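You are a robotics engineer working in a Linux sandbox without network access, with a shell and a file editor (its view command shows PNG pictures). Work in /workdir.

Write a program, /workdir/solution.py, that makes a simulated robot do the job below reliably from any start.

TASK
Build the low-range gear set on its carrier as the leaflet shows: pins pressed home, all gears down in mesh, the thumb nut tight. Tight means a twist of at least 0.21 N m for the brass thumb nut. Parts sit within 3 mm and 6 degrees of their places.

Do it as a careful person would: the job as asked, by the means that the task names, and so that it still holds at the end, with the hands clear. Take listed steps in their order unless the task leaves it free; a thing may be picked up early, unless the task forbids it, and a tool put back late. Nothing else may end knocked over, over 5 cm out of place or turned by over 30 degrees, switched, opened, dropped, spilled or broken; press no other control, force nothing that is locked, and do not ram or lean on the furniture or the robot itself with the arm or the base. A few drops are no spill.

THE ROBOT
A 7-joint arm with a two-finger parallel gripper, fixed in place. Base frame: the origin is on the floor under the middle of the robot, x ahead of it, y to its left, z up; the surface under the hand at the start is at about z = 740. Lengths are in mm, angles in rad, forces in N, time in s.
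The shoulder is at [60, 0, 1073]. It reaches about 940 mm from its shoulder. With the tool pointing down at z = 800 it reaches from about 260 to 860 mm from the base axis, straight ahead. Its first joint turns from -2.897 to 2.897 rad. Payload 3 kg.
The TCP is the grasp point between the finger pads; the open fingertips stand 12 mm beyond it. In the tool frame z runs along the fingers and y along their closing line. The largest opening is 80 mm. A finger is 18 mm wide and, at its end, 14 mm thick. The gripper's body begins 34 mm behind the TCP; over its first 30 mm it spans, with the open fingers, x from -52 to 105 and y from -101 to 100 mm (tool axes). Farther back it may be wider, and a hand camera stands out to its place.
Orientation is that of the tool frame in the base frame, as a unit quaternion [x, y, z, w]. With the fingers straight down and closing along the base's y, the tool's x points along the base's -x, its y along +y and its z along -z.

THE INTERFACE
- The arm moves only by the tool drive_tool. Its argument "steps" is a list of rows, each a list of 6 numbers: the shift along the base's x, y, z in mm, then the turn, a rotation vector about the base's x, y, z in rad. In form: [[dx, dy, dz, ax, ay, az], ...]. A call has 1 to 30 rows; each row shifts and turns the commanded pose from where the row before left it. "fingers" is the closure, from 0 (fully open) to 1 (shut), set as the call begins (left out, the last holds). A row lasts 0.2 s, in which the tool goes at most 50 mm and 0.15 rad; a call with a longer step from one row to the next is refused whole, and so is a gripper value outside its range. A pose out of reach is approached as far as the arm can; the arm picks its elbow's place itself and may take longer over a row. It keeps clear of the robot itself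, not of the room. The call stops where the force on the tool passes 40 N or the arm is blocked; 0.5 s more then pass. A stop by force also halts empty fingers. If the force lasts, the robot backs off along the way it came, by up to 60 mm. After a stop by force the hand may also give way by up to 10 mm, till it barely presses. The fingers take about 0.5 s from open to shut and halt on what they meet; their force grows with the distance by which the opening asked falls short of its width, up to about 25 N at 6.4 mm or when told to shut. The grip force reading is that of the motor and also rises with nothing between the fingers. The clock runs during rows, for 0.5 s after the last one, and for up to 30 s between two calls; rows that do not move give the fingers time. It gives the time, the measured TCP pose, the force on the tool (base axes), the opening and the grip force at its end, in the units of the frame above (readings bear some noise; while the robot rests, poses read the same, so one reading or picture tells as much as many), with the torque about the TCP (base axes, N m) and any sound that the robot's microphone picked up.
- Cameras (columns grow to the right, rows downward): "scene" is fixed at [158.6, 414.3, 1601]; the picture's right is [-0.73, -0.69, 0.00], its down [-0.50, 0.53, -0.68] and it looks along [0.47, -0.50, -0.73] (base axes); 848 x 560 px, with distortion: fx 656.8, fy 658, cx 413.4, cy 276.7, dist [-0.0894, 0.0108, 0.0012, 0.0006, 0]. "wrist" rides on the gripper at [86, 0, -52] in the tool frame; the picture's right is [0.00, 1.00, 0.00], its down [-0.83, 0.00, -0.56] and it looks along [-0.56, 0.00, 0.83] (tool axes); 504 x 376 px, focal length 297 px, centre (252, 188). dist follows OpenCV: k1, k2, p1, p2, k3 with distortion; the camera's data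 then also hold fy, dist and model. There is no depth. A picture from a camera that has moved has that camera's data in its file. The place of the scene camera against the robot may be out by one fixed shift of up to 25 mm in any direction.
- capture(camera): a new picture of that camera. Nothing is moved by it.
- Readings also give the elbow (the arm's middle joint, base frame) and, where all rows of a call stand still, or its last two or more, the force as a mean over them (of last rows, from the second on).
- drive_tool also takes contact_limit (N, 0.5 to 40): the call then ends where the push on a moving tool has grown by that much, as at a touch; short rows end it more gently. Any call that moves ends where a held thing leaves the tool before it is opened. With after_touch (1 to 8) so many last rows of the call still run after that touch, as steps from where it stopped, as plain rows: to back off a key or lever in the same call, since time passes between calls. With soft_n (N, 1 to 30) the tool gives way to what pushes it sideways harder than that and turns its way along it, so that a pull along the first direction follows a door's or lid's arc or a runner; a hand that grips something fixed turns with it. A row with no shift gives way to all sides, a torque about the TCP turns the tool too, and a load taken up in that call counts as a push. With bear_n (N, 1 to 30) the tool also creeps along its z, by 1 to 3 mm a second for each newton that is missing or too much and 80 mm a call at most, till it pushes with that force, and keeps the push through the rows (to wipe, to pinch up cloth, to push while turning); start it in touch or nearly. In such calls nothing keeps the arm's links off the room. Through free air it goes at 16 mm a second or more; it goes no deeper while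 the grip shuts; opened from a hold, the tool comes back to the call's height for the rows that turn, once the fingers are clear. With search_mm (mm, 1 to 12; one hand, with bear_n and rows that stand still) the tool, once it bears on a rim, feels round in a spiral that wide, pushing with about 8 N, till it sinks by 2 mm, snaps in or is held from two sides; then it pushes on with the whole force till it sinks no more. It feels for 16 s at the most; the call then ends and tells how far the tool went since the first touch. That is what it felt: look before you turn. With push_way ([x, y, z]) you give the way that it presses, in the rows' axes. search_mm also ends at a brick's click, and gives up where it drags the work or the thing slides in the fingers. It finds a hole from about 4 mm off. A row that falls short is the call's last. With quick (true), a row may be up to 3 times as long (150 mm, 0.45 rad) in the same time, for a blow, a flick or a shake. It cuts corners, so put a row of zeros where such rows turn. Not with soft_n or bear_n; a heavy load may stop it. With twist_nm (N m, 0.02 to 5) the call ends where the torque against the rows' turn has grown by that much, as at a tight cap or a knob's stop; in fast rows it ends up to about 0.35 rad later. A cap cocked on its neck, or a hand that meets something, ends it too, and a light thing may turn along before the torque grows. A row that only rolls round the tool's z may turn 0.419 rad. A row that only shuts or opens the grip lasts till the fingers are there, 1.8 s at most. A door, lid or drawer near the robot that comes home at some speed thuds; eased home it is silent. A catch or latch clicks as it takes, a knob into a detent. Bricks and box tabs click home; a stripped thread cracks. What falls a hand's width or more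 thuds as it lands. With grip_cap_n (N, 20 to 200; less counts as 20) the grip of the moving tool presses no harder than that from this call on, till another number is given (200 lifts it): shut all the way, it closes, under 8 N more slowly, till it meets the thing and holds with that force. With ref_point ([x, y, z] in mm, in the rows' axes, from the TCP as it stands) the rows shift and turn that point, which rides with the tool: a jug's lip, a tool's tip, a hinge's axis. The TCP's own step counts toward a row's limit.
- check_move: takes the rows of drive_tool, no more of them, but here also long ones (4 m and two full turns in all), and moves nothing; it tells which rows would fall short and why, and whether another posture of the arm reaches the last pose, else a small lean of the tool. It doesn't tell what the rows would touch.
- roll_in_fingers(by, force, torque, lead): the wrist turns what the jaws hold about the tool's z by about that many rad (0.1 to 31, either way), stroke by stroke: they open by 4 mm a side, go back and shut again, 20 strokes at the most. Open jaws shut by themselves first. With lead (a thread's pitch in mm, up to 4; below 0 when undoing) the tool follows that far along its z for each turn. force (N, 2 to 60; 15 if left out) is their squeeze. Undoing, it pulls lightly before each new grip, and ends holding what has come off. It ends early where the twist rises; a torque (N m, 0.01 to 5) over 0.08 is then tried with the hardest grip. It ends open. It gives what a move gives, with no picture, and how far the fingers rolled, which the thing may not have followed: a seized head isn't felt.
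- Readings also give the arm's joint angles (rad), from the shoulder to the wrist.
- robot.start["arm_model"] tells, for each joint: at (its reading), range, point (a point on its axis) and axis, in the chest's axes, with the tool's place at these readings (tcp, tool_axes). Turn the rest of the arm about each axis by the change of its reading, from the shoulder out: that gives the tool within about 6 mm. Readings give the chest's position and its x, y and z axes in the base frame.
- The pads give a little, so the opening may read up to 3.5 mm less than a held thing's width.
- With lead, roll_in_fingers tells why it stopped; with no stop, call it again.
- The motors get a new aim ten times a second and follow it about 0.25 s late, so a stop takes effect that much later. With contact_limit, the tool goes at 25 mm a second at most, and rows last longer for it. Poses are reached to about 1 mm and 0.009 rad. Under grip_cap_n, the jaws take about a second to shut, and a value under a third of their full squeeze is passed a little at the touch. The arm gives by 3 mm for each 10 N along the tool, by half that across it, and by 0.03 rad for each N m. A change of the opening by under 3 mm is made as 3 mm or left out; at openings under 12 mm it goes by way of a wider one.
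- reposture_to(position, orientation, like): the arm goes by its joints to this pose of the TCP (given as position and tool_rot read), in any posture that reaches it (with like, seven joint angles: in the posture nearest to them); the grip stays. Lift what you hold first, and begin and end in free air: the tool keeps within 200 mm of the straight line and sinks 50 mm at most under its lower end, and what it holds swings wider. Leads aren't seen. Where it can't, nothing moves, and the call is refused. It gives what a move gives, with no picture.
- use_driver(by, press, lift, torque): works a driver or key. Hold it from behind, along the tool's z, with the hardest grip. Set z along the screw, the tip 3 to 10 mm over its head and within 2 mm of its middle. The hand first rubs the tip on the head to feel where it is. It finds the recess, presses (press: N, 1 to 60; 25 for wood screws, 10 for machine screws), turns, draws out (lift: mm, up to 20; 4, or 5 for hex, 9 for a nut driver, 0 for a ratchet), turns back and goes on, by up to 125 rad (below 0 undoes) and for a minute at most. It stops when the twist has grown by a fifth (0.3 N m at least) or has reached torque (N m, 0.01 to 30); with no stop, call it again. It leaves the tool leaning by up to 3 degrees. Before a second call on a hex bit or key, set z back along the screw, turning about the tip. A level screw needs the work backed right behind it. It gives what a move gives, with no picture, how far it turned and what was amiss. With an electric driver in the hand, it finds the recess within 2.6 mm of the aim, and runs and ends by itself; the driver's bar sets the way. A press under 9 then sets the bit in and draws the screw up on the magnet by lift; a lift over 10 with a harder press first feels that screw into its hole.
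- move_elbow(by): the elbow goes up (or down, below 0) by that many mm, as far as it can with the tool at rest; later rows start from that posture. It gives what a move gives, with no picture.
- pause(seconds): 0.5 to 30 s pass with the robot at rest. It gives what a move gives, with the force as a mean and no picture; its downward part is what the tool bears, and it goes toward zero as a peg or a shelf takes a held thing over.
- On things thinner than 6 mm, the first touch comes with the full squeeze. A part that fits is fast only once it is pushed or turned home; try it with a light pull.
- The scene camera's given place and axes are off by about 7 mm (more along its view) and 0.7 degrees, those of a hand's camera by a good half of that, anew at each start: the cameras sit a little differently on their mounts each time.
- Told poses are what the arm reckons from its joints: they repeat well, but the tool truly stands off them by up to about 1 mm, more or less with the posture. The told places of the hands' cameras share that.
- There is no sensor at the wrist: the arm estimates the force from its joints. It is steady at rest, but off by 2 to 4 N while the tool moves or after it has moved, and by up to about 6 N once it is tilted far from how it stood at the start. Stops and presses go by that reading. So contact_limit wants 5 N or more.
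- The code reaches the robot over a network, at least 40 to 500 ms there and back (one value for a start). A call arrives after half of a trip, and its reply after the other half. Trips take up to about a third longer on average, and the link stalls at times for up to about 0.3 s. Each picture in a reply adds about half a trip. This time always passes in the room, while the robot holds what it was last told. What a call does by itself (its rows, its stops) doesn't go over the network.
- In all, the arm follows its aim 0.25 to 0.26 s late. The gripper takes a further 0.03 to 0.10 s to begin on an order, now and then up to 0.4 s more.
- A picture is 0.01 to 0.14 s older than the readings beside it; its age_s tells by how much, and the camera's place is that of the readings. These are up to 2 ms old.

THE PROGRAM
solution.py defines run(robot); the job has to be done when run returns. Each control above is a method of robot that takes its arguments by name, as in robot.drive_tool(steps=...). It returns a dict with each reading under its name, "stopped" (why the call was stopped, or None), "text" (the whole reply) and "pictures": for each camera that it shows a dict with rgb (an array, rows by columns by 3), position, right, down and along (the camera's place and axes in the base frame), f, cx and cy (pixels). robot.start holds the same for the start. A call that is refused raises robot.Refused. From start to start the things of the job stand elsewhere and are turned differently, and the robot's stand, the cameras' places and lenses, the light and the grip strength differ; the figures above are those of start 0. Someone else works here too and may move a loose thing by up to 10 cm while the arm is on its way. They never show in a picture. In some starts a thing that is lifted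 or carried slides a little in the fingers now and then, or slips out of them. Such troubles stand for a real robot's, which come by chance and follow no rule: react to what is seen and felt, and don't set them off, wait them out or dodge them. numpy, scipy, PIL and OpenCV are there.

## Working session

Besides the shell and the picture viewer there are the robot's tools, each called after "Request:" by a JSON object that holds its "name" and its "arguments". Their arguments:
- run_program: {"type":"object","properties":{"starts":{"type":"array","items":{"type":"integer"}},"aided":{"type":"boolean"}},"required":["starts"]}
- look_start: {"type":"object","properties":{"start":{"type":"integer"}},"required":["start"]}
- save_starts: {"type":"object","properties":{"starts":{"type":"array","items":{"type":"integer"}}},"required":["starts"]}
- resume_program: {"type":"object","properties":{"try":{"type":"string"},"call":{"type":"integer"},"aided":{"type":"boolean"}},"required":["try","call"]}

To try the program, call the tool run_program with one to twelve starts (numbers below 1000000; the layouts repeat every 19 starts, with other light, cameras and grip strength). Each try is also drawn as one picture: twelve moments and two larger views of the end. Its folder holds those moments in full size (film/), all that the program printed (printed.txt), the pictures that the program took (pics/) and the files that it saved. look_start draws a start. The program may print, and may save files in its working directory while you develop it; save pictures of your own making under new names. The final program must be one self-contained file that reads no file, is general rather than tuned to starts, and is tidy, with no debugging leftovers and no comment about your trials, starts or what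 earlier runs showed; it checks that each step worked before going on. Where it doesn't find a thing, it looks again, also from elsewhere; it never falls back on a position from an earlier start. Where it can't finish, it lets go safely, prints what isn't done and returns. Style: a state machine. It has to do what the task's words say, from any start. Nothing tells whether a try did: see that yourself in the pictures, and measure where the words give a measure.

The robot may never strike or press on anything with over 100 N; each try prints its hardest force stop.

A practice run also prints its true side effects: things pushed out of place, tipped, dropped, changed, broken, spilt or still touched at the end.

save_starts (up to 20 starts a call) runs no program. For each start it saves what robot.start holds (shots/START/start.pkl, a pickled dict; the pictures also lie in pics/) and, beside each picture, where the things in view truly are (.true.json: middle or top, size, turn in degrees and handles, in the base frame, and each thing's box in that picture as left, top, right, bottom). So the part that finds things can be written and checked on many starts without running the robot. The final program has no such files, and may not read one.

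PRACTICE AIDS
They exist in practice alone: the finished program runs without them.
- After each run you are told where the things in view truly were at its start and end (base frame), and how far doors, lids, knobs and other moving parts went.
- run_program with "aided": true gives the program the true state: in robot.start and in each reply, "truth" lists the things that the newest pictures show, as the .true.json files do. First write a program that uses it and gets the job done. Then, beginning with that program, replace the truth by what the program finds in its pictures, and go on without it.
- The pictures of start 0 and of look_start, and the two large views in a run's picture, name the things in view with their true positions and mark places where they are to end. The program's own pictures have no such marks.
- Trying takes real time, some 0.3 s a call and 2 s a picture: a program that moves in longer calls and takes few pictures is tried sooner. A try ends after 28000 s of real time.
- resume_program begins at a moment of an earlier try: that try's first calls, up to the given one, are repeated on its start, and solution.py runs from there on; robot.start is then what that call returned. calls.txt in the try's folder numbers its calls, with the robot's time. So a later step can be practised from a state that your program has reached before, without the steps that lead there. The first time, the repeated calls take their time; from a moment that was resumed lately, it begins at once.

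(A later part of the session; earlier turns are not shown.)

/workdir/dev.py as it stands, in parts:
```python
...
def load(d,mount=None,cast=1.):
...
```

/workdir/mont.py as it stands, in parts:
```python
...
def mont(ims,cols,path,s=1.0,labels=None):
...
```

View /workdir/v/a.png

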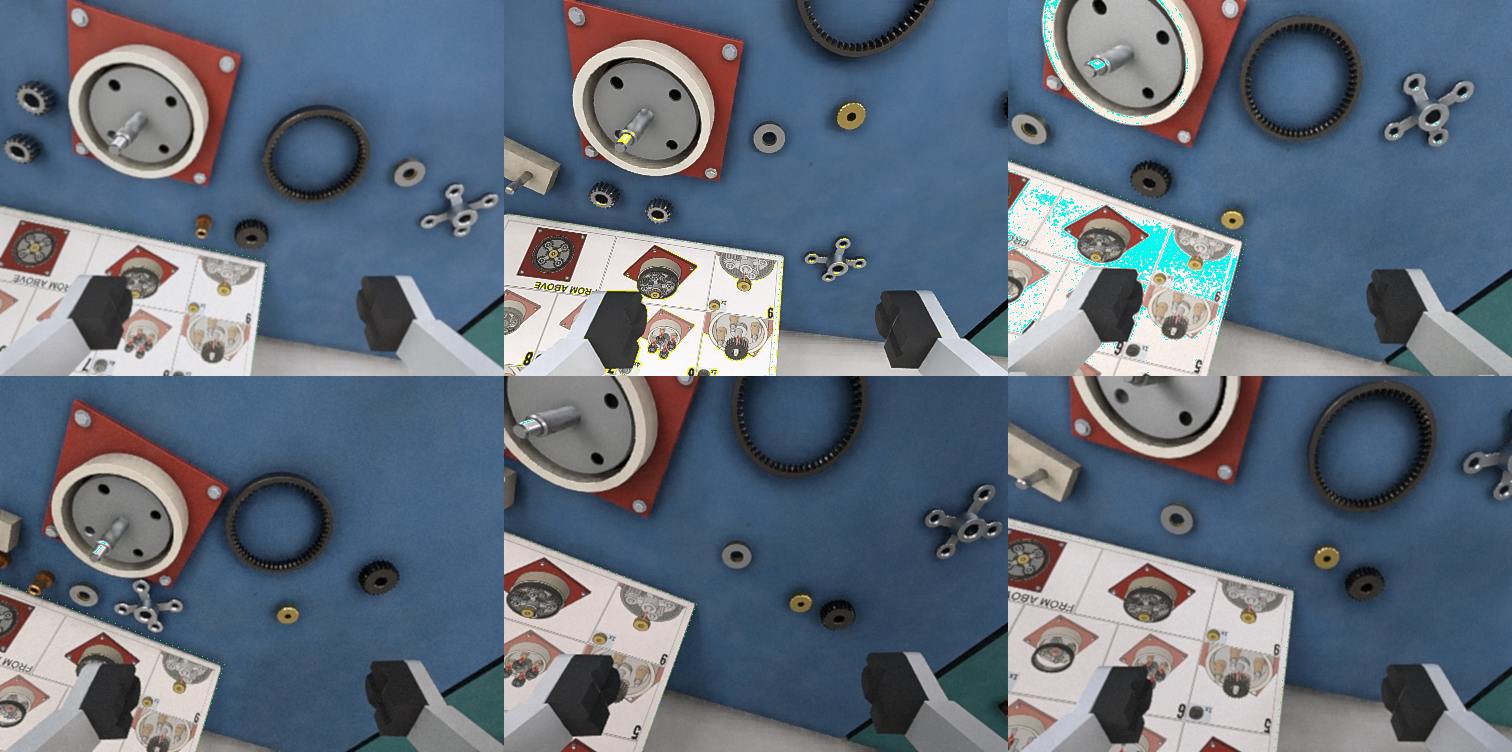

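```bash
cd /workdir && ls -la && cat src/10_core.py
```

```text
total 104
drwxr-xr-x  8 agent agent  4096 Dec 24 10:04 .
drwxr-xr-x 22 root  root   4096 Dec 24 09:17 ..
-rw-r--r--  1 agent agent  2293 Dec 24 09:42 base.py
-rw-r--r--  1 agent agent  2502 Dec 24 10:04 cal.pkl
-rw-r--r--  1 agent agent   280 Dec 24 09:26 d0.npy
-rw-r--r--  1 agent agent  1027 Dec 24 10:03 dev.py
-rw-r--r--  1 agent agent   429 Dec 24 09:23 geo.py
-rw-r--r--  1 agent agent    32 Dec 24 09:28 last.sh
-rw-r--r--  1 agent agent  1855 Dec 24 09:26 m1.py
-rw-r--r--  1 agent agent  2368 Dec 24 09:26 m2.py
-rw-r--r--  1 agent agent  1508 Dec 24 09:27 m3.py
-rw-r--r--  1 agent agent   632 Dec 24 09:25 mont.py
drwxr-xr-x  2 agent agent  4096 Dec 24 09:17 pics
drwxr-xr-x 17 agent agent  4096 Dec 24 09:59 runs
drwxr-xr-x 21 agent agent  4096 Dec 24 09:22 shots
-rw-r--r--  1 agent agent 13763 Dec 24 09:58 solution.py
-rw-r--r--  1 agent agent   762 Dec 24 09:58 spy.py
drwxr-xr-x  2 agent agent  4096 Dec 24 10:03 src
drwxr-xr-x  3 agent agent  4096 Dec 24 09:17 start0
-rw-r--r--  1 agent agent  1870 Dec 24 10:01 t1.py
-rw-r--r--  1 agent agent   714 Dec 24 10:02 t2.py
-rw-r--r--  1 agent agent  1897 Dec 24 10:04 t3.py
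drwxr-xr-x  2 agent agent  4096 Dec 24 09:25 v
"""Builds the low-range planetary gear set on its carrier, in the leaflet's order.

Lengths are in mm, angles in rad, forces in N; places are in the robot's base frame.
"""
from collections import namedtuple
from dataclasses import dataclass
from functools import cached_property

import cv2
import numpy as np
from scipy.ndimage import gaussian_filter1d, map_coordinates
from scipy.optimize import least_squares
from scipy.spatial.transform import Rotation

PI = np.pi
UP = np.array([0.0, 0.0, 1.0])

# The robot.
SHOULDER = np.array([60.0, 0.0, 1073.0])
MAX_OPENING = 80.0
FINGERTIP = 12.0

# The carrier on its base plate.
TABLE_Z = 740.0
PLATE_Z, PLATE_HALF = TABLE_Z + 9.0, 86.0
DISC_Z, DISC_R = TABLE_Z + 40.0, 52.1
RIM_Z, RIM_INNER, RIM_OUTER = TABLE_Z + 49.5, 58.8, 68.0
PIN_CIRCLE, HOLE_R = 40.0, 6.0
SHAFT_TOP = DISC_Z + 72.0

# The pin rack and the leaflet on its stand (half depth and half width).
RACK_Z, RACK_HALF = TABLE_Z + 20.0, (88.0, 22.0)
RACK_FLOOR, RACK_SLOTS = TABLE_Z + 4.0, (-66.0, -22.0, 22.0, 66.0)
LEAFLET_Z, LEAFLET_HALF = TABLE_Z + 268.0, (95.0, 213.0)

# Heights of the TCP.
SURVEY_Z = TABLE_Z + 290.0
CARRY_Z = SHAFT_TOP + 55.0


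@dataclass(frozen=True)
class Kind:
    name: str
    count: int
    finish: str     # its colour class in pictures
    body: tuple     # stacked cylinders, as (radius, from, to) over its foot
    face: tuple     # inner and outer radius of its top face
    width: float    # the jaws' opening on it
    grip: float     # height of the TCP over its foot
    entry: float    # height of its foot where it first meets the carrier
    seat: float     # height of its foot when home

    @property
    def radius(self):
        return self.body[0][0]

    @property
    def height(self):
        return self.body[-1][2]


PIN = Kind("pin", 4, "steel", ((5, 0, 53),), (0, 4), 9.3, 42, DISC_Z, DISC_Z - 10)
BUSH = Kind("bush", 4, "bronze", ((11, 0, 10), (8, 10, 32)), (5.4, 7.8), 15.4, 25, DISC_Z + 43, DISC_Z)
BEARING = Kind("thrust bearing", 1, "steel", ((19, 0, 10),), (9.2, 19.1), 37.3, 13.5, SHAFT_TOP, DISC_Z)
SUN = Kind("sun gear", 1, "black", ((26, 0, 20),), (9.3, 21.6), 51.5, 16, SHAFT_TOP, DISC_Z + 10)
PLANET = Kind("planet gear", 4, "steel", ((18, 0, 20),), (9.0, 13.5), 35.2, 15.5, DISC_Z + 43, DISC_Z + 10)
RING = Kind("ring gear", 1, "black", ((65, 0, 20),), (59.0, 64.8), 11.0, 17, DISC_Z + 43, DISC_Z + 10)
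CROSS = Kind("carrier cross", 1, "steel", ((16, 0, 24),), (10.0, 15.8), 31.6, 20, SHAFT_TOP, DISC_Z + 32)
NUT = Kind("thumb nut", 1, "brass", ((16, 0, 17),), (5.3, 15.8), 31.5, 14, SHAFT_TOP, DISC_Z + 56)
BUILD_ORDER = (PIN, BUSH, BEARING, SUN, PLANET, RING, CROSS, NUT)

RING_WALL = 59.5                    # radius at which the jaws pinch the ring
EYE_HEIGHT, EYE_FACE = 8.0, (6.8, 11.5)   # the cross's four eyes


# ---------------------------------------------------------------- geometry

def heading(angle):
    """Level unit vector(s) at the given angle(s) from the base's x."""
    angle = np.asarray(angle, float)
    return np.stack([np.cos(angle), np.sin(angle), np.zeros_like(angle)], -1)


def at(place, z):
    return np.array([place[0], place[1], z], float)


def wrap(angle, period=2 * PI):
    return (angle + period / 2) % period - period / 2


def azimuth(place):
    return float(np.arctan2(place[1] - SHOULDER[1], place[0] - SHOULDER[0]))


def apart(a, b):
    """Level distance between two places."""
    return float(np.hypot(a[0] - b[0], a[1] - b[1]))


def ramp(value, zero, one):
    return np.clip((value - zero) / (one - zero), 0, 1)


def spokes(count):
    return heading(np.arange(count) * 2 * PI / count)


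class Pose(namedtuple("Pose", "p yaw lean", defaults=(0.0,))):
    """Tool pose: the camera looks towards `yaw`, and `lean` swings the fingertips that way."""

    @property
    def axes(self):
        return Rotation.from_euler("yz", [PI - self.lean, self.yaw]).as_matrix()

    def raised(self, by):
        return self._replace(p=self.p + by * UP)

    def level(self, z):
        return self._replace(p=at(self.p, z))


def finger_corners(opening, side):
    """Corners of one finger in the tool frame."""
    return np.array([[x, side * (opening / 2 + y), z] for x in (-10, 10)
                     for y, z in ((0, FINGERTIP), (14, FINGERTIP), (0, -36), (28, -36))])


# ---------------------------------------------------------------- pictures

BRIGHT = np.array([1, 1, 1]) / 3
BLUE = np.array([-1.0, 0.0, 1.0])

# Points on an edge, its direction there, its outward side, and the colour that grows outward.
Edge = namedtuple("Edge", "points along outward colour")


def circle(centre, radius, colour, count=60):
    out = spokes(count)
    return Edge(centre + radius * out, np.cross(UP, out), out, colour)


class View:
    """One picture with its camera; `mount` corrects the told place and axes, `cast` the colours."""

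    def __init__(self, picture, mount=None, cast=1.0):
        self.rgb = (np.asarray(picture["rgb"]) / cast).astype(np.float32)
        self.told_place = np.array(picture["position"], float)
        self.told_axes = np.stack([picture[k] for k in ("right", "down", "along")], 1)
        self.focal = np.array([picture["f"], picture.get("fy", picture["f"])])
        self.middle = np.array([picture["cx"], picture["cy"]]) - 0.5
        self.dist = np.array(picture.get("dist", np.zeros(5)), float)
        self.free = np.ones(self.rgb.shape[:2], np.float32)
        self.remount(np.zeros(6) if mount is None else mount)

    def remount(self, mount):
        self.place = self.told_place + self.told_axes @ mount[:3]
        self.axes = self.told_axes @ Rotation.from_rotvec(mount[3:] / 1000).as_matrix()

    def hide_fingers(self, tcp, axes, opening):
        for side in (-1, 1):
            corners = self.project(tcp + finger_corners(opening, side) @ axes.T)
            cv2.fillConvexPoly(self.free, cv2.convexHull(corners.round().astype(np.int32)), 0)

    def project(self, points):
        local = (points - self.place) @ self.axes
        flat = np.clip(local[..., :2] / np.maximum(local[..., 2:], 1.0), -1.3, 1.3)
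        if self.dist.any():
            k1, k2, p1, p2, k3 = self.dist
            x, y = flat[..., 0], flat[..., 1]
            r2 = x * x + y * y
            gain = 1 + r2 * (k1 + r2 * (k2 + r2 * k3))
            flat = np.stack([x * gain + 2 * p1 * x * y + p2 * (r2 + 2 * x * x),
                             y * gain + 2 * p2 * x * y + p1 * (r2 + 2 * y * y)], -1)
        return flat * self.focal + self.middle

    def lift(self, pixel, z):
        """The point at height z that is seen at a pixel."""
        ray = self.axes @ np.append((pixel - self.middle) / self.focal, 1.0)
        return self.place + ray * (z - self.place[2]) / ray[2]

    @cached_property
    def classes(self):
        """How much each pixel looks like the table mat and like each finish, from 0 to 1."""
        r, g, b = cv2.split(cv2.GaussianBlur(self.rgb, (0, 0), 0.6))
        total = r + g + b + 6
        blue, red = (b - r) / total, (r - g) / total
        light = total / np.median(total[blue > 0.12] if (blue > 0.12).any() else total)
        grey = ramp(blue, 0.13, 0.06) * ramp(blue, -0.15, -0.09)
        warmth = red / np.maximum(-blue, 0.05)
        return {"mat": ramp(blue, 0.09, 0.14) * ramp((b - g) / total, 0.03, 0.06) * ramp(light, 0.25, 0.4),
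                "steel": grey * ramp(light, 0.65, 0.95),
                "black": grey * ramp(light, 0.22, 0.38) * (1 - 0.6 * ramp(light, 0.9, 1.25)),
                "brass": ramp(blue, -0.04, -0.13) * ramp(warmth, 0.48, 0.34) * ramp(light, 0.45, 0.7),
                "bronze": ramp(red, 0.0, 0.07) * ramp(warmth, 0.25, 0.4) * ramp(warmth, 0.95, 0.8),
                "wood": ramp(blue, 0.05, -0.02) * ramp(blue, -0.13, -0.09) * ramp(light, 0.9, 1.25)}

    def sample(self, image, points):
        """Values of a picture-sized array at a 2-D array of points; 0 outside the picture."""
        return cv2.remap(image, self.project(points).astype(np.float32), None, cv2.INTER_LINEAR)

    def trace(self, edge, reach):
        """Seeks an edge within `reach` px of its place: pixels, normals and which were found."""
        pixels = self.project(edge.points)
        normals = (self.project(edge.points + 0.1 * edge.along) - pixels)[:, ::-1] * [1, -1]
        normals /= np.linalg.norm(normals, axis=1, keepdims=True) + 1e-9
        outward = self.project(edge.points + 0.1 * edge.outward) - pixels
        normals *= np.sign((outward * normals).sum(1))[:, None]
        steps = np.arange(-reach - 2, reach + 2.01, 0.25)
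        grid = (pixels[:, None] + steps[:, None] * normals[:, None]).transpose(2, 0, 1)[::-1]
        profile = map_coordinates(self.rgb @ edge.colour.astype(np.float32), grid, order=1, mode="nearest")
        slope = 4 * gaussian_filter1d(profile, 2.5, axis=1, order=1)[:, 8:-8]
        peak = slope.argmax(1)
        inner = np.clip(peak, 1, slope.shape[1] - 2)
        before, top, after = (slope[np.arange(len(peak)), inner + k] for k in (-1, 0, 1))
        found = (peak == inner) & (top > 4)
        shift = steps[inner + 8] + 0.125 * (before - after) / np.minimum(before - 2 * top + after, -1e-6)
        pixels = pixels + np.where(found, shift, 0)[:, None] * normals
        return pixels, normals, found & (map_coordinates(self.free, pixels.T[::-1], order=0) > 0)


def fit_edges(model, start, reaches, spread=None):
    """Fits the parameters of `model`, which yields (view, edge) pairs, to the pictures.

    Returns them with the share of the edges' points that lie on an edge in the pictures.
    """
    start = values = np.array(start, float)
    spread = np.full(len(start), 30.0) if spread is None else np.array(spread, float)
    for reach in reaches:
        traces = [view.trace(edge, reach) for view, edge in model(values)]

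        def misses(trial):
            gaps = [((view.project(edge.points) - pixels) * normals).sum(1)[found]
                    for (view, edge), (pixels, normals, found) in zip(model(trial), traces)]
            return np.concatenate(gaps + [0.3 * (trial - start) / spread])

        result = least_squares(misses, values, loss="cauchy", f_scale=0.2 * reach, x_scale=spread, max_nfev=15)
        values = result.x
    hits = np.count_nonzero(np.abs(result.fun[:-len(start)]) < 0.8)
    return values, hits / sum(len(found) for _, _, found in traces)


def level_grid(centre, half, step):
    """A square of level points about a centre; x runs down its rows, y along its columns."""
    ticks = np.arange(-round(half / step), round(half / step) + 1) * step
    return centre + np.stack(np.broadcast_arrays(ticks[:, None], ticks[None], 0.0), -1)


# ---------------------------------------------------------------- finding the carrier

def find_plate(view):
    """Middle and turn of the red base plate, or None."""
    r, g, b = cv2.split(cv2.GaussianBlur(view.rgb, (0, 0), 0.8))
    red = ((r > 1.6 * g + 5) & (r > 1.6 * b + 5) & (g < 1.6 * b + 5)) * view.free
    step = 2.0
    grid = level_grid(at(SHOULDER + [400, 0, 0], PLATE_Z), 900, step)
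    mask = (view.sample(red.astype(np.float32), grid) > 0.5).astype(np.uint8)
    _, labels = cv2.connectedComponents(cv2.dilate(mask, np.ones((3, 3), np.uint8)))
    sizes = np.bincount(labels[mask > 0], minlength=1) * step ** 2
    for label in np.argsort(-sizes)[:6]:
        if sizes[label] < 4000:
            break
        points = grid[(labels == label) & (mask > 0)][:, :2].astype(np.float32)
        turns = np.arange(0, PI / 2, 0.01)
        spans = np.stack([points @ heading(turns + k * PI / 2)[:, :2].T for k in range(2)])
        low, high = spans.min(1), spans.max(1)
        on_border = ((spans < low[:, None] + 5) | (spans > high[:, None] - 5)).sum((0, 1))
        k = on_border.argmax()
        if np.abs(high[:, k] - low[:, k] - 2 * PLATE_HALF).max() < 22:
            middle = (high[:, k] + low[:, k]) / 2
            return at(middle @ heading([turns[k], turns[k] + PI / 2]), DISC_Z), turns[k]
    return None


def pin_places(centre, turn):
    return centre + PIN_CIRCLE * heading(turn + PI / 4 + np.arange(4) * PI / 2)


def carrier_edges(view, centre, turn):
    yield circle(at(centre, RIM_Z), RIM_INNER, BRIGHT, 90)
    yield circle(at(centre, RIM_Z), RIM_OUTER, -BRIGHT, 90)
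    yield circle(at(centre, DISC_Z), DISC_R, -BRIGHT, 90)
    for hole in pin_places(at(centre, DISC_Z), turn):
        yield circle(hole, HOLE_R, BRIGHT, 24)


def fit_carrier(views, centre):
    """Finds the bare carrier and the hand camera's mount together from views all round it."""
    turns = np.arange(0, PI / 2, 0.02)
    holes = np.array([pin_places(centre, turn) for turn in turns])
    shade = sum(view.sample(cv2.GaussianBlur(view.rgb, (0, 0), 4), holes).sum((1, 2)) for view in views)
    turn = turns[shade.argmin()]

    def model(values):
        for view in views:
            view.remount(values[3:])
            for edge in carrier_edges(view, values[:2], values[2]):
                yield view, edge

    values, share = fit_edges(model, np.r_[centre[:2], turn, np.zeros(6)], (14, 9, 5, 3, 2, 1.5),
                              spread=[20, 20, 0.2, 4, 4, 4, 7, 7, 7])
    return at(values, DISC_Z), values[2], values[3:], share
```

```bash
cd /workdir && cat src/20_see.py src/30_arm.py
```

```text
# ---------------------------------------------------------------- the bench and what stands on it

@dataclass
class Block:
    """An upright obstacle: a rectangle, widened by `radius`; a wedge rises along its x."""
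    centre: np.ndarray
    top: float
    half: tuple = (0.0, 0.0)
    turn: float = 0.0
    radius: float = 0.0
    wedge: bool = False

    def local(self, points):
        return (points - self.centre) @ heading([self.turn, self.turn + PI / 2]).T

    def beside(self, points):
        """Level distance from its outline, below 0 inside."""
        over = np.abs(self.local(points)) - self.half
        return np.linalg.norm(np.maximum(over, 0), axis=-1) + np.minimum(over.max(-1), 0) - self.radius

    def distance(self, points):
        above = points[..., 2] - self.top
        if self.wedge:
            slope = np.arctan2(self.top - TABLE_Z, 2 * self.half[0])
            above = above * np.cos(slope) + (self.half[0] - self.local(points)[..., 0]) * np.sin(slope)
        return np.maximum(self.beside(points), above)


def mosaic(views, name, grid):
    """A colour class on a level grid: its mean and its peak over the views that show each point."""
    seen = np.array([view.sample(view.free, grid) > 0.99 for view in views])
    values = np.array([view.sample(view.classes[name], grid) for view in views]) * seen
    return (values.sum(0) / np.maximum(seen.sum(0), 1)).astype(np.float32), values.max(0)


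def match_rectangle(image, grid, half, turns):
    """The rectangle that is high inside and low around: its middle, turn and contrast."""
    step = grid[0, 1, 1] - grid[0, 0, 1]
    patch = level_grid(np.zeros(3), np.hypot(*half) + 20, step)
    best = (None, 0.0, -np.inf)
    for turn in turns:
        gap = Block(np.zeros(3), 0, half, turn).beside(patch)
        inside, around = (gap < 0) & (gap > -22), (gap > 0) & (gap < 16)
        score = cv2.filter2D(image, -1, (inside / inside.sum() - around / around.sum()).astype(np.float32))
        if score.max() > best[2]:
            best = (grid.reshape(-1, 3)[score.argmax()], turn, score.max())
    return best


def find_table(views, centre, forward):
    """The outline of the mat, and the leaflet's stand on it (or None)."""
    grid = level_grid(at(centre, TABLE_Z), 900, 5.0)
    mat = mosaic(views, "mat", grid)[1]
    _, labels = cv2.connectedComponents(cv2.morphologyEx(
        (mat > 0.6).astype(np.uint8), cv2.MORPH_OPEN, np.ones((5, 5), np.uint8)))
    axes = heading([forward, forward + PI / 2])
    spans = grid[labels == np.bincount(labels.ravel())[1:].argmax() + 1] @ axes.T
    low, high = np.percentile(spans, [0.05, 99.95], axis=0)
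    table = Block(at((low + high) / 2 @ axes, TABLE_Z), TABLE_Z, tuple((high - low) / 2), forward)
    covered = np.where(table.beside(grid) < 0, 1 - mat, 0.4).astype(np.float32)
    middle, turn, contrast = match_rectangle(covered, grid, LEAFLET_HALF, forward + np.arange(-0.5, 0.5, 0.02))
    return table, Block(middle, LEAFLET_Z, LEAFLET_HALF, turn, wedge=True) if contrast > 0.35 else None


def find_rack(views, table):
    grid = level_grid(at(table.centre, RACK_Z), max(table.half) + 50, 3.0)
    wood = mosaic(views, "wood", grid)[0] * (table.beside(grid) < 0)
    middle, turn, contrast = match_rectangle(wood, grid, RACK_HALF, np.arange(0, PI, 0.05))
    return fit_rack(views, Block(middle, RACK_Z, RACK_HALF, turn)) if contrast > 0.45 else None


def fit_rack(views, rack):
    """Fits the rack's outline: the foot of sides that face the camera, the top of the others."""
    def model(values):
        for view in views:
            for k in range(4):
                out, along = heading(values[2] + k * PI / 2 + np.array([0, PI / 2]))
                middle = at(values, RACK_Z) + RACK_HALF[k % 2] * out
                if (view.place - rack.centre) @ heading(rack.turn + k * PI / 2) > RACK_HALF[k % 2]:
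                    middle[2] = TABLE_Z
                points = middle + np.linspace(-0.9, 0.9, 30)[:, None] * RACK_HALF[1 - k % 2] * along
                yield view, Edge(points, along, out, BLUE)

    values, _ = fit_edges(model, np.r_[rack.centre[:2], rack.turn], (6, 3, 2), spread=[5, 5, 0.05])
    return Block(at(values, RACK_Z), RACK_Z, RACK_HALF, values[2])


# ---------------------------------------------------------------- finding parts

@dataclass(eq=False)
class Part:
    kind: Kind
    foot: np.ndarray    # the middle of its lower face
    turn: float = 0.0
    score: float = 1.0


def peaks(score, least, gap):
    """Indices of the separate peaks of a score map."""
    tops = (score >= cv2.dilate(score, np.ones((gap, gap), np.uint8))) & (score > least)
    return [tuple(index) for index in np.argwhere(tops)]


def face_scores(view, finish, face, grid):
    """How well a level ring-shaped face fits at each point of a grid."""
    step = grid[0, 1, 1] - grid[0, 0, 1]
    inner, outer = face
    radius = np.linalg.norm(level_grid(np.zeros(3), outer + 8, step), axis=-1)
    on = (radius > inner + 0.5) & (radius < outer - 0.5)
    rim = on & (radius > outer - 4)
    around = (radius > outer + 1.5) & (radius < outer + 7)
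    bore = radius < 0.72 * inner
    kernel = 0.5 * on / on.sum() + 0.5 * rim / rim.sum() - 0.8 * around / around.sum() - 0.6 * bore / bore.sum()
    seen = view.sample(view.free, grid)
    image = view.sample(view.classes[finish], grid) * seen + 0.5 * (1 - seen)
    return cv2.filter2D(image, -1, kernel.astype(np.float32))


def find_by_face(view, kind, centre, half):
    """Upright parts of a kind within `half` of a centre, by their top faces."""
    grid = level_grid(at(centre, TABLE_Z + kind.height), half + 75, 1.25)
    score = face_scores(view, kind.finish, kind.face, grid)
    parts = [Part(kind, at(grid[index], TABLE_Z), 0.0, score[index]) for index in peaks(score, 0.3, 15)]
    if kind is CROSS:
        turns = np.arange(0, PI / 2, 0.015)
        for part in parts:
            near = level_grid(part.foot + EYE_HEIGHT * UP, 70, 1.0)
            eyes = np.array([pin_places(part.foot, turn) for turn in turns]) - near[0, 0]
            fits = map_coordinates(face_scores(view, "steel", EYE_FACE, near), eyes.T[:2], order=1).mean(0)
            part.turn, part.score = turns[fits.argmax()], 0.25 * part.score + 0.75 * fits.max()
    return parts


def outline(view, kind, foot, axis):
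    """The convex pixel outlines of a part's cylinders."""
    across = np.linalg.svd(axis[None])[2][1:]
    ring = spokes(24)[:, :2] @ across
    return [cv2.convexHull(view.project(np.vstack([foot + low * axis + radius * ring,
                                                   foot + high * axis + radius * ring])).astype(np.float32))[:, 0]
            for radius, low, high in kind.body]


def match_outline(view, image, kind, foot, axis, slack):
    """Shifts a part by up to `slack` till its outline best covers a class: its foot and the contrast."""
    hulls = outline(view, kind, foot, axis)
    scale = view.focal[0] / np.linalg.norm(foot - view.place)
    band, play = int(max(2, 3 * scale)), int(slack * scale) + 1
    corner = np.floor(np.vstack(hulls).min(0)).astype(int) - band - 1
    size = np.ceil(np.vstack(hulls).max(0)).astype(int) + band + 2 - corner
    inside = np.zeros(size[::-1], np.uint8)
    for hull in hulls:
        cv2.fillConvexPoly(inside, np.round((hull - corner) * 16).astype(np.int32), 1, shift=4)
    around = cv2.dilate(inside, cv2.getStructuringElement(cv2.MORPH_ELLIPSE, (2 * band + 1,) * 2)) - inside
    kernel = (inside / inside.sum() - around / around.sum()).astype(np.float32)
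    window = cv2.warpAffine(image, np.c_[np.eye(2), play - corner], tuple((size + 2 * play).tolist()))
    _, contrast, _, where = cv2.minMaxLoc(cv2.matchTemplate(window, kernel, cv2.TM_CCORR))
    middle = foot + kind.height / 2 * axis
    return foot + view.lift(view.project(middle) + np.array(where) - play, middle[2]) - middle, contrast


def find_by_outline(view, kind, centre, half):
    image = view.classes[kind.finish] * view.free
    grid = level_grid(at(centre, TABLE_Z + kind.height / 2), half + 20, 2.0)
    parts = []
    for index in peaks(cv2.GaussianBlur(view.sample(image, grid), (0, 0), 3), 0.35, 9):
        foot, contrast = match_outline(view, image, kind, at(grid[index], TABLE_Z), UP, 14)
        parts.append(Part(kind, foot, 0.0, contrast))
    return parts


def find_parts(view, kind, centre, half):
    finder = find_by_outline if kind is BUSH else find_by_face
    return finder(view, kind, centre, half)


# ---------------------------------------------------------------- the arm

class Arm:
    """Moves the tool to poses and keeps the latest readings."""

    def __init__(self, robot):
        self.robot = robot
        self.reading = robot.start
        self.mount = np.zeros(6)
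        self.heard = []
        self.aim = self.measured()

    @property
    def tcp(self):
        return np.array(self.reading["position"], float)

    @property
    def axes(self):
        return Rotation.from_quat(self.reading["tool_rot"]).as_matrix()

    @property
    def opening(self):
        return self.reading["grip_width"]

    def measured(self):
        """The measured pose, its yaw unwound by the last joint's angle."""
        axes = self.axes
        yaw = np.arctan2(-axes[0, 1], axes[1, 1])
        unwound = azimuth(self.tcp) - self.reading["joint angles"][6]
        return Pose(self.tcp, unwound + wrap(yaw - unwound), np.arctan2(-axes[2, 0], -axes[2, 2]))

    def look(self):
        view = View(self.robot.capture(camera="wrist")["pictures"]["wrist"], self.mount)
        view.hide_fingers(self.tcp, self.axes, self.opening)
        return view

    def move(self, goal, speed=200.0, **options):
        a = self.aim
        count = int(np.ceil(max(np.linalg.norm(goal.p - a.p) / (0.2 * speed),
                                np.hypot(goal.yaw - a.yaw, goal.lean - a.lean) / 0.14, 1)))
        poses = [Pose(*(s + (e - s) * k / count for s, e in zip(a, goal))) for k in range(count + 1)]
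        rows = [np.r_[b.p - a.p, Rotation.from_matrix(b.axes @ a.axes.T).as_rotvec()].tolist()
                for a, b in zip(poses, poses[1:])] + [[0.0] * 6]
        for k in range(0, len(rows), 30):
            self.reading = self.robot.drive_tool(steps=rows[k:k + 30], **options)
        self.aim = goal
```

```bash
cd /workdir && for f in spy.py dev.py mont.py last.sh t1.py t3.py solution.py; do echo "=== $f"; if [ $f = solution.py ]; then tail -120 $f; else cat $f; fi; done; ls runs | head -50
```

```text
=== spy.py

import pickle as _pk, time as _tm
class Spy:
    def __init__(s, r):
        s._r = r; s.start = r.start; s.Refused = r.Refused; s.log = []; s.tag = ''; s._add('start', {}, r.start)
    def _add(s, name, kw, rep):
        d = {k: v for k, v in rep.items() if k != 'pictures'}
        d['pictures'] = {c: {**p, 'rgb': cv2.imencode('.png', np.asarray(p['rgb']))[1]} for c, p in rep.get('pictures', {}).items()}
        s.log.append((name, s.tag, kw, d))
    def __getattr__(s, name):
        f = getattr(s._r, name)
        def g(**kw):
            rep = f(**kw); s._add(name, kw, rep); return rep
        return g
_run = run
def run(robot):
    spy = Spy(robot)
    try: _run(spy)
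    finally:
        _pk.dump(spy.log, open('log.pkl', 'wb')); print(' ' * 3000)
=== dev.py
import glob,pickle,time,sys
from mont import mont
for _f in sorted(glob.glob('/workdir/src/*.py')): exec(compile(open(_f).read(),_f,'exec'))
np.set_printoptions(precision=2,suppress=True,linewidth=170)
def load(d,mount=None,cast=1.):
    L=pickle.load(open(d+'/log.pkl','rb')); out=[]; st=None
    for i,(name,tag,kw,r) in enumerate(L):
        if 'position' in r: st=r
        for c,p in r['pictures'].items():
            v=View({**p,'rgb':cv2.imdecode(p['rgb'],1)},mount if c=='wrist' else None,cast if c=='wrist' else 1.); v.cam=c; v.tag=tag; v.truth=r.get('truth'); v.st=st; v.i=i
            v.tcp=np.array(st['position']); v.tool=Rotation.from_quat(st['tool_rot']).as_matrix()
            if c=='wrist': v.hide_fingers(v.tcp,v.tool,st['grip_width'])
            out.append(v)
    return out
def bgr(v): return v.rgb[...,::-1].astype(np.uint8).copy()
def dots(im,v,X,s=1,col=(0,255,0)):
    for u in v.project(np.reshape(X,(-1,3))): cv2.circle(im,tuple(((u+.5)*s-.5).round().astype(int).tolist()),1 if s>1 else 0,col,-1)
=== mont.py
import cv2,numpy as np
def mont(ims,cols,path,s=1.0,labels=None):
    out=[]
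    h=max(i.shape[0] for i in ims);w=max(i.shape[1] for i in ims)
    for k,i in enumerate(ims):
        if i.ndim==2: i=cv2.cvtColor(i,cv2.COLOR_GRAY2BGR)
        j=np.zeros((h,w,3),np.uint8); j[:i.shape[0],:i.shape[1]]=i
        j=cv2.resize(j,None,fx=s,fy=s,interpolation=cv2.INTER_CUBIC if s>1 else cv2.INTER_AREA)
        if labels: cv2.putText(j,str(labels[k]),(3,14),0,.45,(0,255,255),1)
        out.append(j)
    while len(out)%cols: out.append(out[0]*0)
    cv2.imwrite(path,np.vstack([np.hstack(out[i:i+cols]) for i in range(0,len(out),cols)]))
=== last.sh
ls -d /workdir/runs/* | tail -1
=== t1.py
from dev import *
F={'bronze bush':(5.8,7.3),'planet gear':(10,13),'thrust bearing':(11,18),'sun gear':(11,20),'ring gear':(60,64),'carrier cross':(11.5,15),'planet pin':(0,3)}
cal={};S={k:[] for k in list(F)+['table','rack','disc']}
for d in sorted(glob.glob('runs/007*')):
    V=load(d); vs=[v for v in V if v.tag in('plate','cal')]
    c,pt=find_plate(vs[0]); t=time.time(); c,turn,m,sh=fit_carrier(vs,c)
    V=[v for v in load(d,m) if v.cam=='wrist']; vs=[v for v in V if v.tag in('plate','cal')]
    rim=np.array([np.median(v.sample(v.rgb,(at(c,RIM_Z)+63.5*spokes(60))[None])[0],0) for v in vs])
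    disc=np.array([np.median(v.sample(v.rgb,(at(c,DISC_Z)+25*spokes(60))[None])[0],0) for v in vs])
    wb=np.median(disc/disc.mean(1,keepdims=True),0); cal[d]=(c,turn,m,pt,wb)
    print(d,c,round(turn,3),m,round(time.time()-t,1),np.median(rim,0),wb,np.median(rim/rim.mean(1,keepdims=True),0)/wb)
    for v in V[1:]:
        im=v.rgb/wb.astype(np.float32); b=(im[...,2]-im[...,0])/im.sum(2).clip(1)>.1; tab=np.median(im[b],0); S['table'].append(np.r_[tab,tab.sum()])
        for t in v.truth:
            if t['name'] in F:
                X=at(t['centre'],t['foot_top_z'][1])+np.linspace(*F[t['name']],3)[:,None,None]*spokes(24)
                if v.sample(v.free,X).min()>.99 and np.linalg.norm(X[0,0]-v.place)<520:
                    S[t['name']].append(np.r_[np.median(v.sample(im,X).reshape(-1,3),0),tab.sum()])
                    if 'pin' in t['name']: S['rack'].append(np.r_[np.median(v.sample(im,(at(t['centre'],760)+15*spokes(24))[None])[0],0),tab.sum()])
pickle.dump(cal,open('cal.pkl','wb'))
for k,a in S.items():
    if not a: continue
    a=np.array(a); s=a[:,:3].sum(1); q=[0,2,50,98,100]
    print(k,len(a),'blue',np.percentile((a[:,2]-a[:,0])/s,q),'red',np.percentile((a[:,0]-a[:,1])/s,q),'lum',np.percentile(s/a[:,3],q),np.percentile(s/3,q).round())
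=== t3.py
from dev import *
cal=pickle.load(open('cal.pkl','rb'))
NM={'bronze bush':BUSH,'planet gear':PLANET,'thrust bearing':BEARING,'sun gear':SUN,'ring gear':RING,'carrier cross':CROSS}
best={k.name:[] for k in BUILD_ORDER}; false={k.name:[] for k in BUILD_ORDER}; ims=[]
for d,(c,turn,m,pt,wb) in cal.items():
    V=load(d,m,wb); T=V[0].truth; vs=[v for v in V if v.tag in('survey',)]
    fw=azimuth(c)+wrap(pt-azimuth(c),PI/2); t=time.time()
    table,leaf=find_table(vs,c,fw); rack=find_rack(vs,table)
    pins=np.array([t['centre'] for t in T if 'pin' in t['name']])
    print(d[5:],table.centre,np.array(table.half),leaf.centre,round(np.degrees(leaf.turn)),rack.centre-pins.mean(0),round(time.time()-t,1),end=' ')
    v=vs[4]; im=bgr(v); a,b=heading([leaf.turn,leaf.turn+PI/2]); s=np.linspace(0,1,40)[:,None]
    for sg in (-1,1): dots(im,v,at(leaf.centre,740)+sg*213*b+(s*190-95)*a+s*268*UP)
    dots(im,v,at(leaf.centre,740)+(2*s-1)*213*b-95*a); ims.append(im)
    t=time.time()
    for k in BUILD_ORDER[1:]:
        P=[(p,v) for v in vs for p in find_parts(v,k,v.lift(v.middle,740),330) if table.beside(p.foot)<0 and leaf.distance(p.foot+np.linspace(0,1,40)[:,None]*(v.place-p.foot)).min()>0 and np.linalg.norm(p.foot-v.place)<560 and Block(c,0,(86,86),pt).beside(p.foot)>0]
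        G=[t['centre'] for t in T if NM.get(t['name']) is k] or [max(P,key=lambda p:p[0].score)[0].foot]
        for g in G: best[k.name].append(max([(round(float(p.score),2),round(apart(p.foot,g),1)) for p,v in P if apart(p.foot,g)<6]+[(0,0)]))
        false[k.name]+=[(round(float(p.score),2),min(T,key=lambda t:apart(t['centre'],p.foot))['name'][-5:],round(min(apart(t['centre'],p.foot) for t in T))) for p,v in P if min(apart(p.foot,g) for g in G)>=6]
    print(round(time.time()-t,1))
for k in best: print(k,sorted(best[k])[:4],max([b[1] for b in best[k]]+[0]),sorted(false[k])[::-1][:6])
mont(ims[:6],3,'v/a.png')
=== solution.py
        k = on_border.argmax()
        if np.abs(high[:, k] - low[:, k] - 2 * PLATE_HALF).max() < 22:
            middle = (high[:, k] + low[:, k]) / 2
            return at(middle @ heading([turns[k], turns[k] + PI / 2]), DISC_Z), turns[k]
    return None


def pin_places(centre, turn):
    return centre + PIN_CIRCLE * heading(turn + PI / 4 + np.arange(4) * PI / 2)


def carrier_edges(view, centre, turn):
    yield circle(at(centre, RIM_Z), RIM_INNER, BRIGHT, 90)
    yield circle(at(centre, RIM_Z), RIM_OUTER, -BRIGHT, 90)
    yield circle(at(centre, DISC_Z), DISC_R, -BRIGHT, 90)
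    for hole in pin_places(at(centre, DISC_Z), turn):
        yield circle(hole, HOLE_R, -BRIGHT, 24)


def fit_carrier(views, centre, turn):
    """Finds the bare carrier and the hand camera's mount together from views all round it."""
    def model(values):
        for view in views:
            view.remount(values[3:])
            for edge in carrier_edges(view, values[:2], values[2]):
                yield view, edge

    values, share = fit_edges(model, np.r_[centre[:2], turn, np.zeros(6)], (14, 9, 5, 3, 2, 1.5),
                              spread=[20, 20, 0.2, 4, 4, 4, 7, 7, 7])
    return at(values, DISC_Z), values[2], values[3:], share


# ---------------------------------------------------------------- the arm

class Arm:
    """Moves the tool to poses and keeps the latest readings."""

    def __init__(self, robot):
        self.robot = robot
        self.reading = robot.start
        self.mount = np.zeros(6)
        self.heard = []
        self.aim = self.measured()

    @property
    def tcp(self):
        return np.array(self.reading["position"], float)

    @property
    def axes(self):
        return Rotation.from_quat(self.reading["tool_rot"]).as_matrix()

    @property
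    def opening(self):
        return self.reading["grip_width"]

    def measured(self):
        """The measured pose, its yaw unwound by the last joint's angle."""
        axes = self.axes
        yaw = np.arctan2(-axes[0, 1], axes[1, 1])
        unwound = azimuth(self.tcp) - self.reading["joint angles"][6]
        return Pose(self.tcp, unwound + wrap(yaw - unwound), np.arctan2(-axes[2, 0], -axes[2, 2]))

    def look(self):
        view = View(self.robot.capture(camera="wrist")["pictures"]["wrist"], self.mount)
        view.hide_fingers(self.tcp, self.axes, self.opening)
        return view

    def move(self, goal, speed=200.0, **options):
        a = self.aim
        count = int(np.ceil(max(np.linalg.norm(goal.p - a.p) / (0.2 * speed),
                                np.hypot(goal.yaw - a.yaw, goal.lean - a.lean) / 0.14, 1)))
        poses = [Pose(*(s + (e - s) * k / count for s, e in zip(a, goal))) for k in range(count + 1)]
        rows = [np.r_[b.p - a.p, Rotation.from_matrix(b.axes @ a.axes.T).as_rotvec()].tolist()
                for a, b in zip(poses, poses[1:])] + [[0.0] * 6]
        for k in range(0, len(rows), 30):
            self.reading = self.robot.drive_tool(steps=rows[k:k + 30], **options)
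        self.aim = goal

def run(robot):
    arm = Arm(robot)
    c, turn = find_plate(View(robot.start['pictures']['scene']))
    az = azimuth(c); print(c, turn, arm.aim)
    arm.move(Pose(at(c - 100 * heading(az), SURVEY_Z), az)); robot.tag = 'plate'
    v = arm.look(); c, turn = find_plate(v); print(c, turn); views = [v]; robot.tag = 'cal'
    for d in (-1.5, 0, 1.5, 3.0):
        arm.move(Pose(at(c, SHAFT_TOP + 30), az + d)); views.append(arm.look())
    c, turn, arm.mount, share = fit_carrier(views, c, turn); print(c, turn, arm.mount, share)
    arm.move(Pose(at(c, SURVEY_Z), az)); robot.tag = 'survey'
    for r, d in ((330, -.75), (330, 0), (330, .75), (580, .66), (580, .22), (580, -.22), (580, -.66)):
        arm.move(Pose(at(SHOULDER + r * heading(az + d), SURVEY_Z), az + d)); arm.look()
    T = {(t['name'], tuple(t['centre'])): t for l in robot.log for t in l[3]['truth']}
    print([t for t in T.values() if t['name'] not in ('bronze bush','planet gear','planet pin','thrust bearing','sun gear','ring gear','carrier cross')])
    seen = {}
    for t in T.values():
        p = np.array(t['centre']); n = t['name']
        if n == 'leaflet' or apart(p, SHOULDER) > 740 or seen.get(n, 0) >= 1: continue
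        seen[n] = seen.get(n, 0) + 1
        y = azimuth(p); p = p - 10 * heading(y) + (59.5 * heading(y + PI / 2) if 'ring gear' == n else 0)
        arm.move(Pose(at(p, 1000), y), fingers=.4); arm.move(Pose(at(p, t['foot_top_z'][1] + (90 if 'ring gear' == n else 50)), y)); robot.tag = n; arm.look(); arm.move(Pose(at(p, 1000), y))

import pickle as _pk, time as _tm
class Spy:
    def __init__(s, r):
        s._r = r; s.start = r.start; s.Refused = r.Refused; s.log = []; s.tag = ''; s._add('start', {}, r.start)
    def _add(s, name, kw, rep):
        d = {k: v for k, v in rep.items() if k != 'pictures'}
        d['pictures'] = {c: {**p, 'rgb': cv2.imencode('.png', np.asarray(p['rgb']))[1]} for c, p in rep.get('pictures', {}).items()}
        s.log.append((name, s.tag, kw, d))
    def __getattr__(s, name):
        f = getattr(s._r, name)
        def g(**kw):
            rep = f(**kw); s._add(name, kw, rep); return rep
        return g
_run = run
def run(robot):
    spy = Spy(robot)
    try: _run(spy)
    finally:
        _pk.dump(spy.log, open('log.pkl', 'wb')); print(' ' * 3000)
002_start0
003_start0
004_start0
005_start0
006_start0
007_start1
007_start10
007_start12
007_start13
007_start16
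007_start18
007_start3
007_start5
007_start7
007_start9
```

View /workdir/start0/pics/000_scene.png

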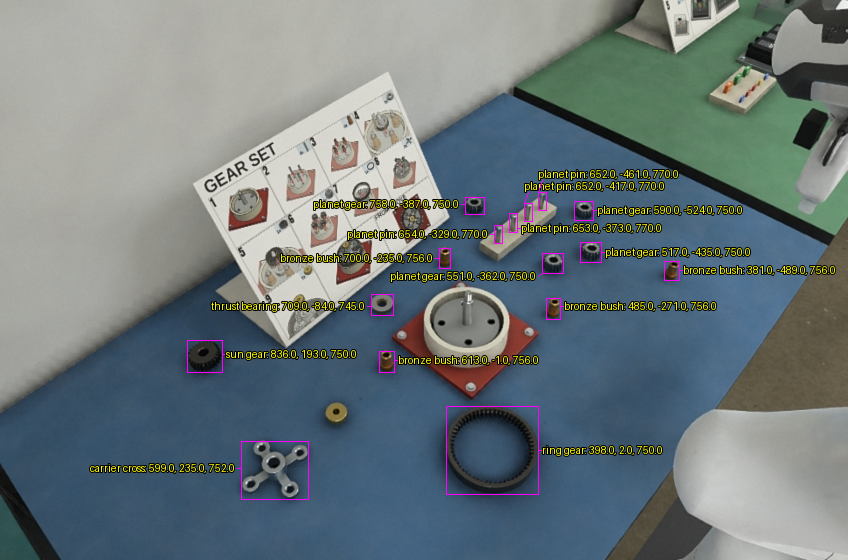

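```bash
cd /workdir && cat > t4.py <<'EOF'
from dev import *
cal=pickle.load(open('cal.pkl','rb'))
ims=[];lab=[]
for d in ['runs/007_start10','runs/007_start3']:
    c,turn,m,pt,wb=cal[d]
    V=load(d,m,wb)
    for v in V:
        if v.cam=='wrist' and v.tag not in ('','plate','cal','survey'):
            ims.append(np.clip(v.rgb[...,::-1],0,255).astype(np.uint8)); lab.append(v.tag)
mont(ims[:12],4,'v/a.png',.8,lab[:12])
EOF
python3 t4.py; sed -i 's/def bgr(v): return v.rgb\[...,::-1\].astype/def bgr(v): return v.rgb[...,::-1].clip(0,255).astype/' dev.py; python3 - <<'EOF'
import json
t=json.load(open('/workdir/shots/0/pics/000_scene.true.json')) if False else None
import glob; print(glob.glob('/workdir/shots/0/**',recursive=True))
EOF
```

```text
['/workdir/shots/0/', '/workdir/shots/0/start.pkl', '/workdir/shots/0/pics', '/workdir/shots/0/pics/000_wrist.true.json', '/workdir/shots/0/pics/000_scene.png', '/workdir/shots/0/pics/000_wrist.json', '/workdir/shots/0/pics/000_scene.json', '/workdir/shots/0/pics/000_scene.true.json', '/workdir/shots/0/pics/000_wrist.png']
```

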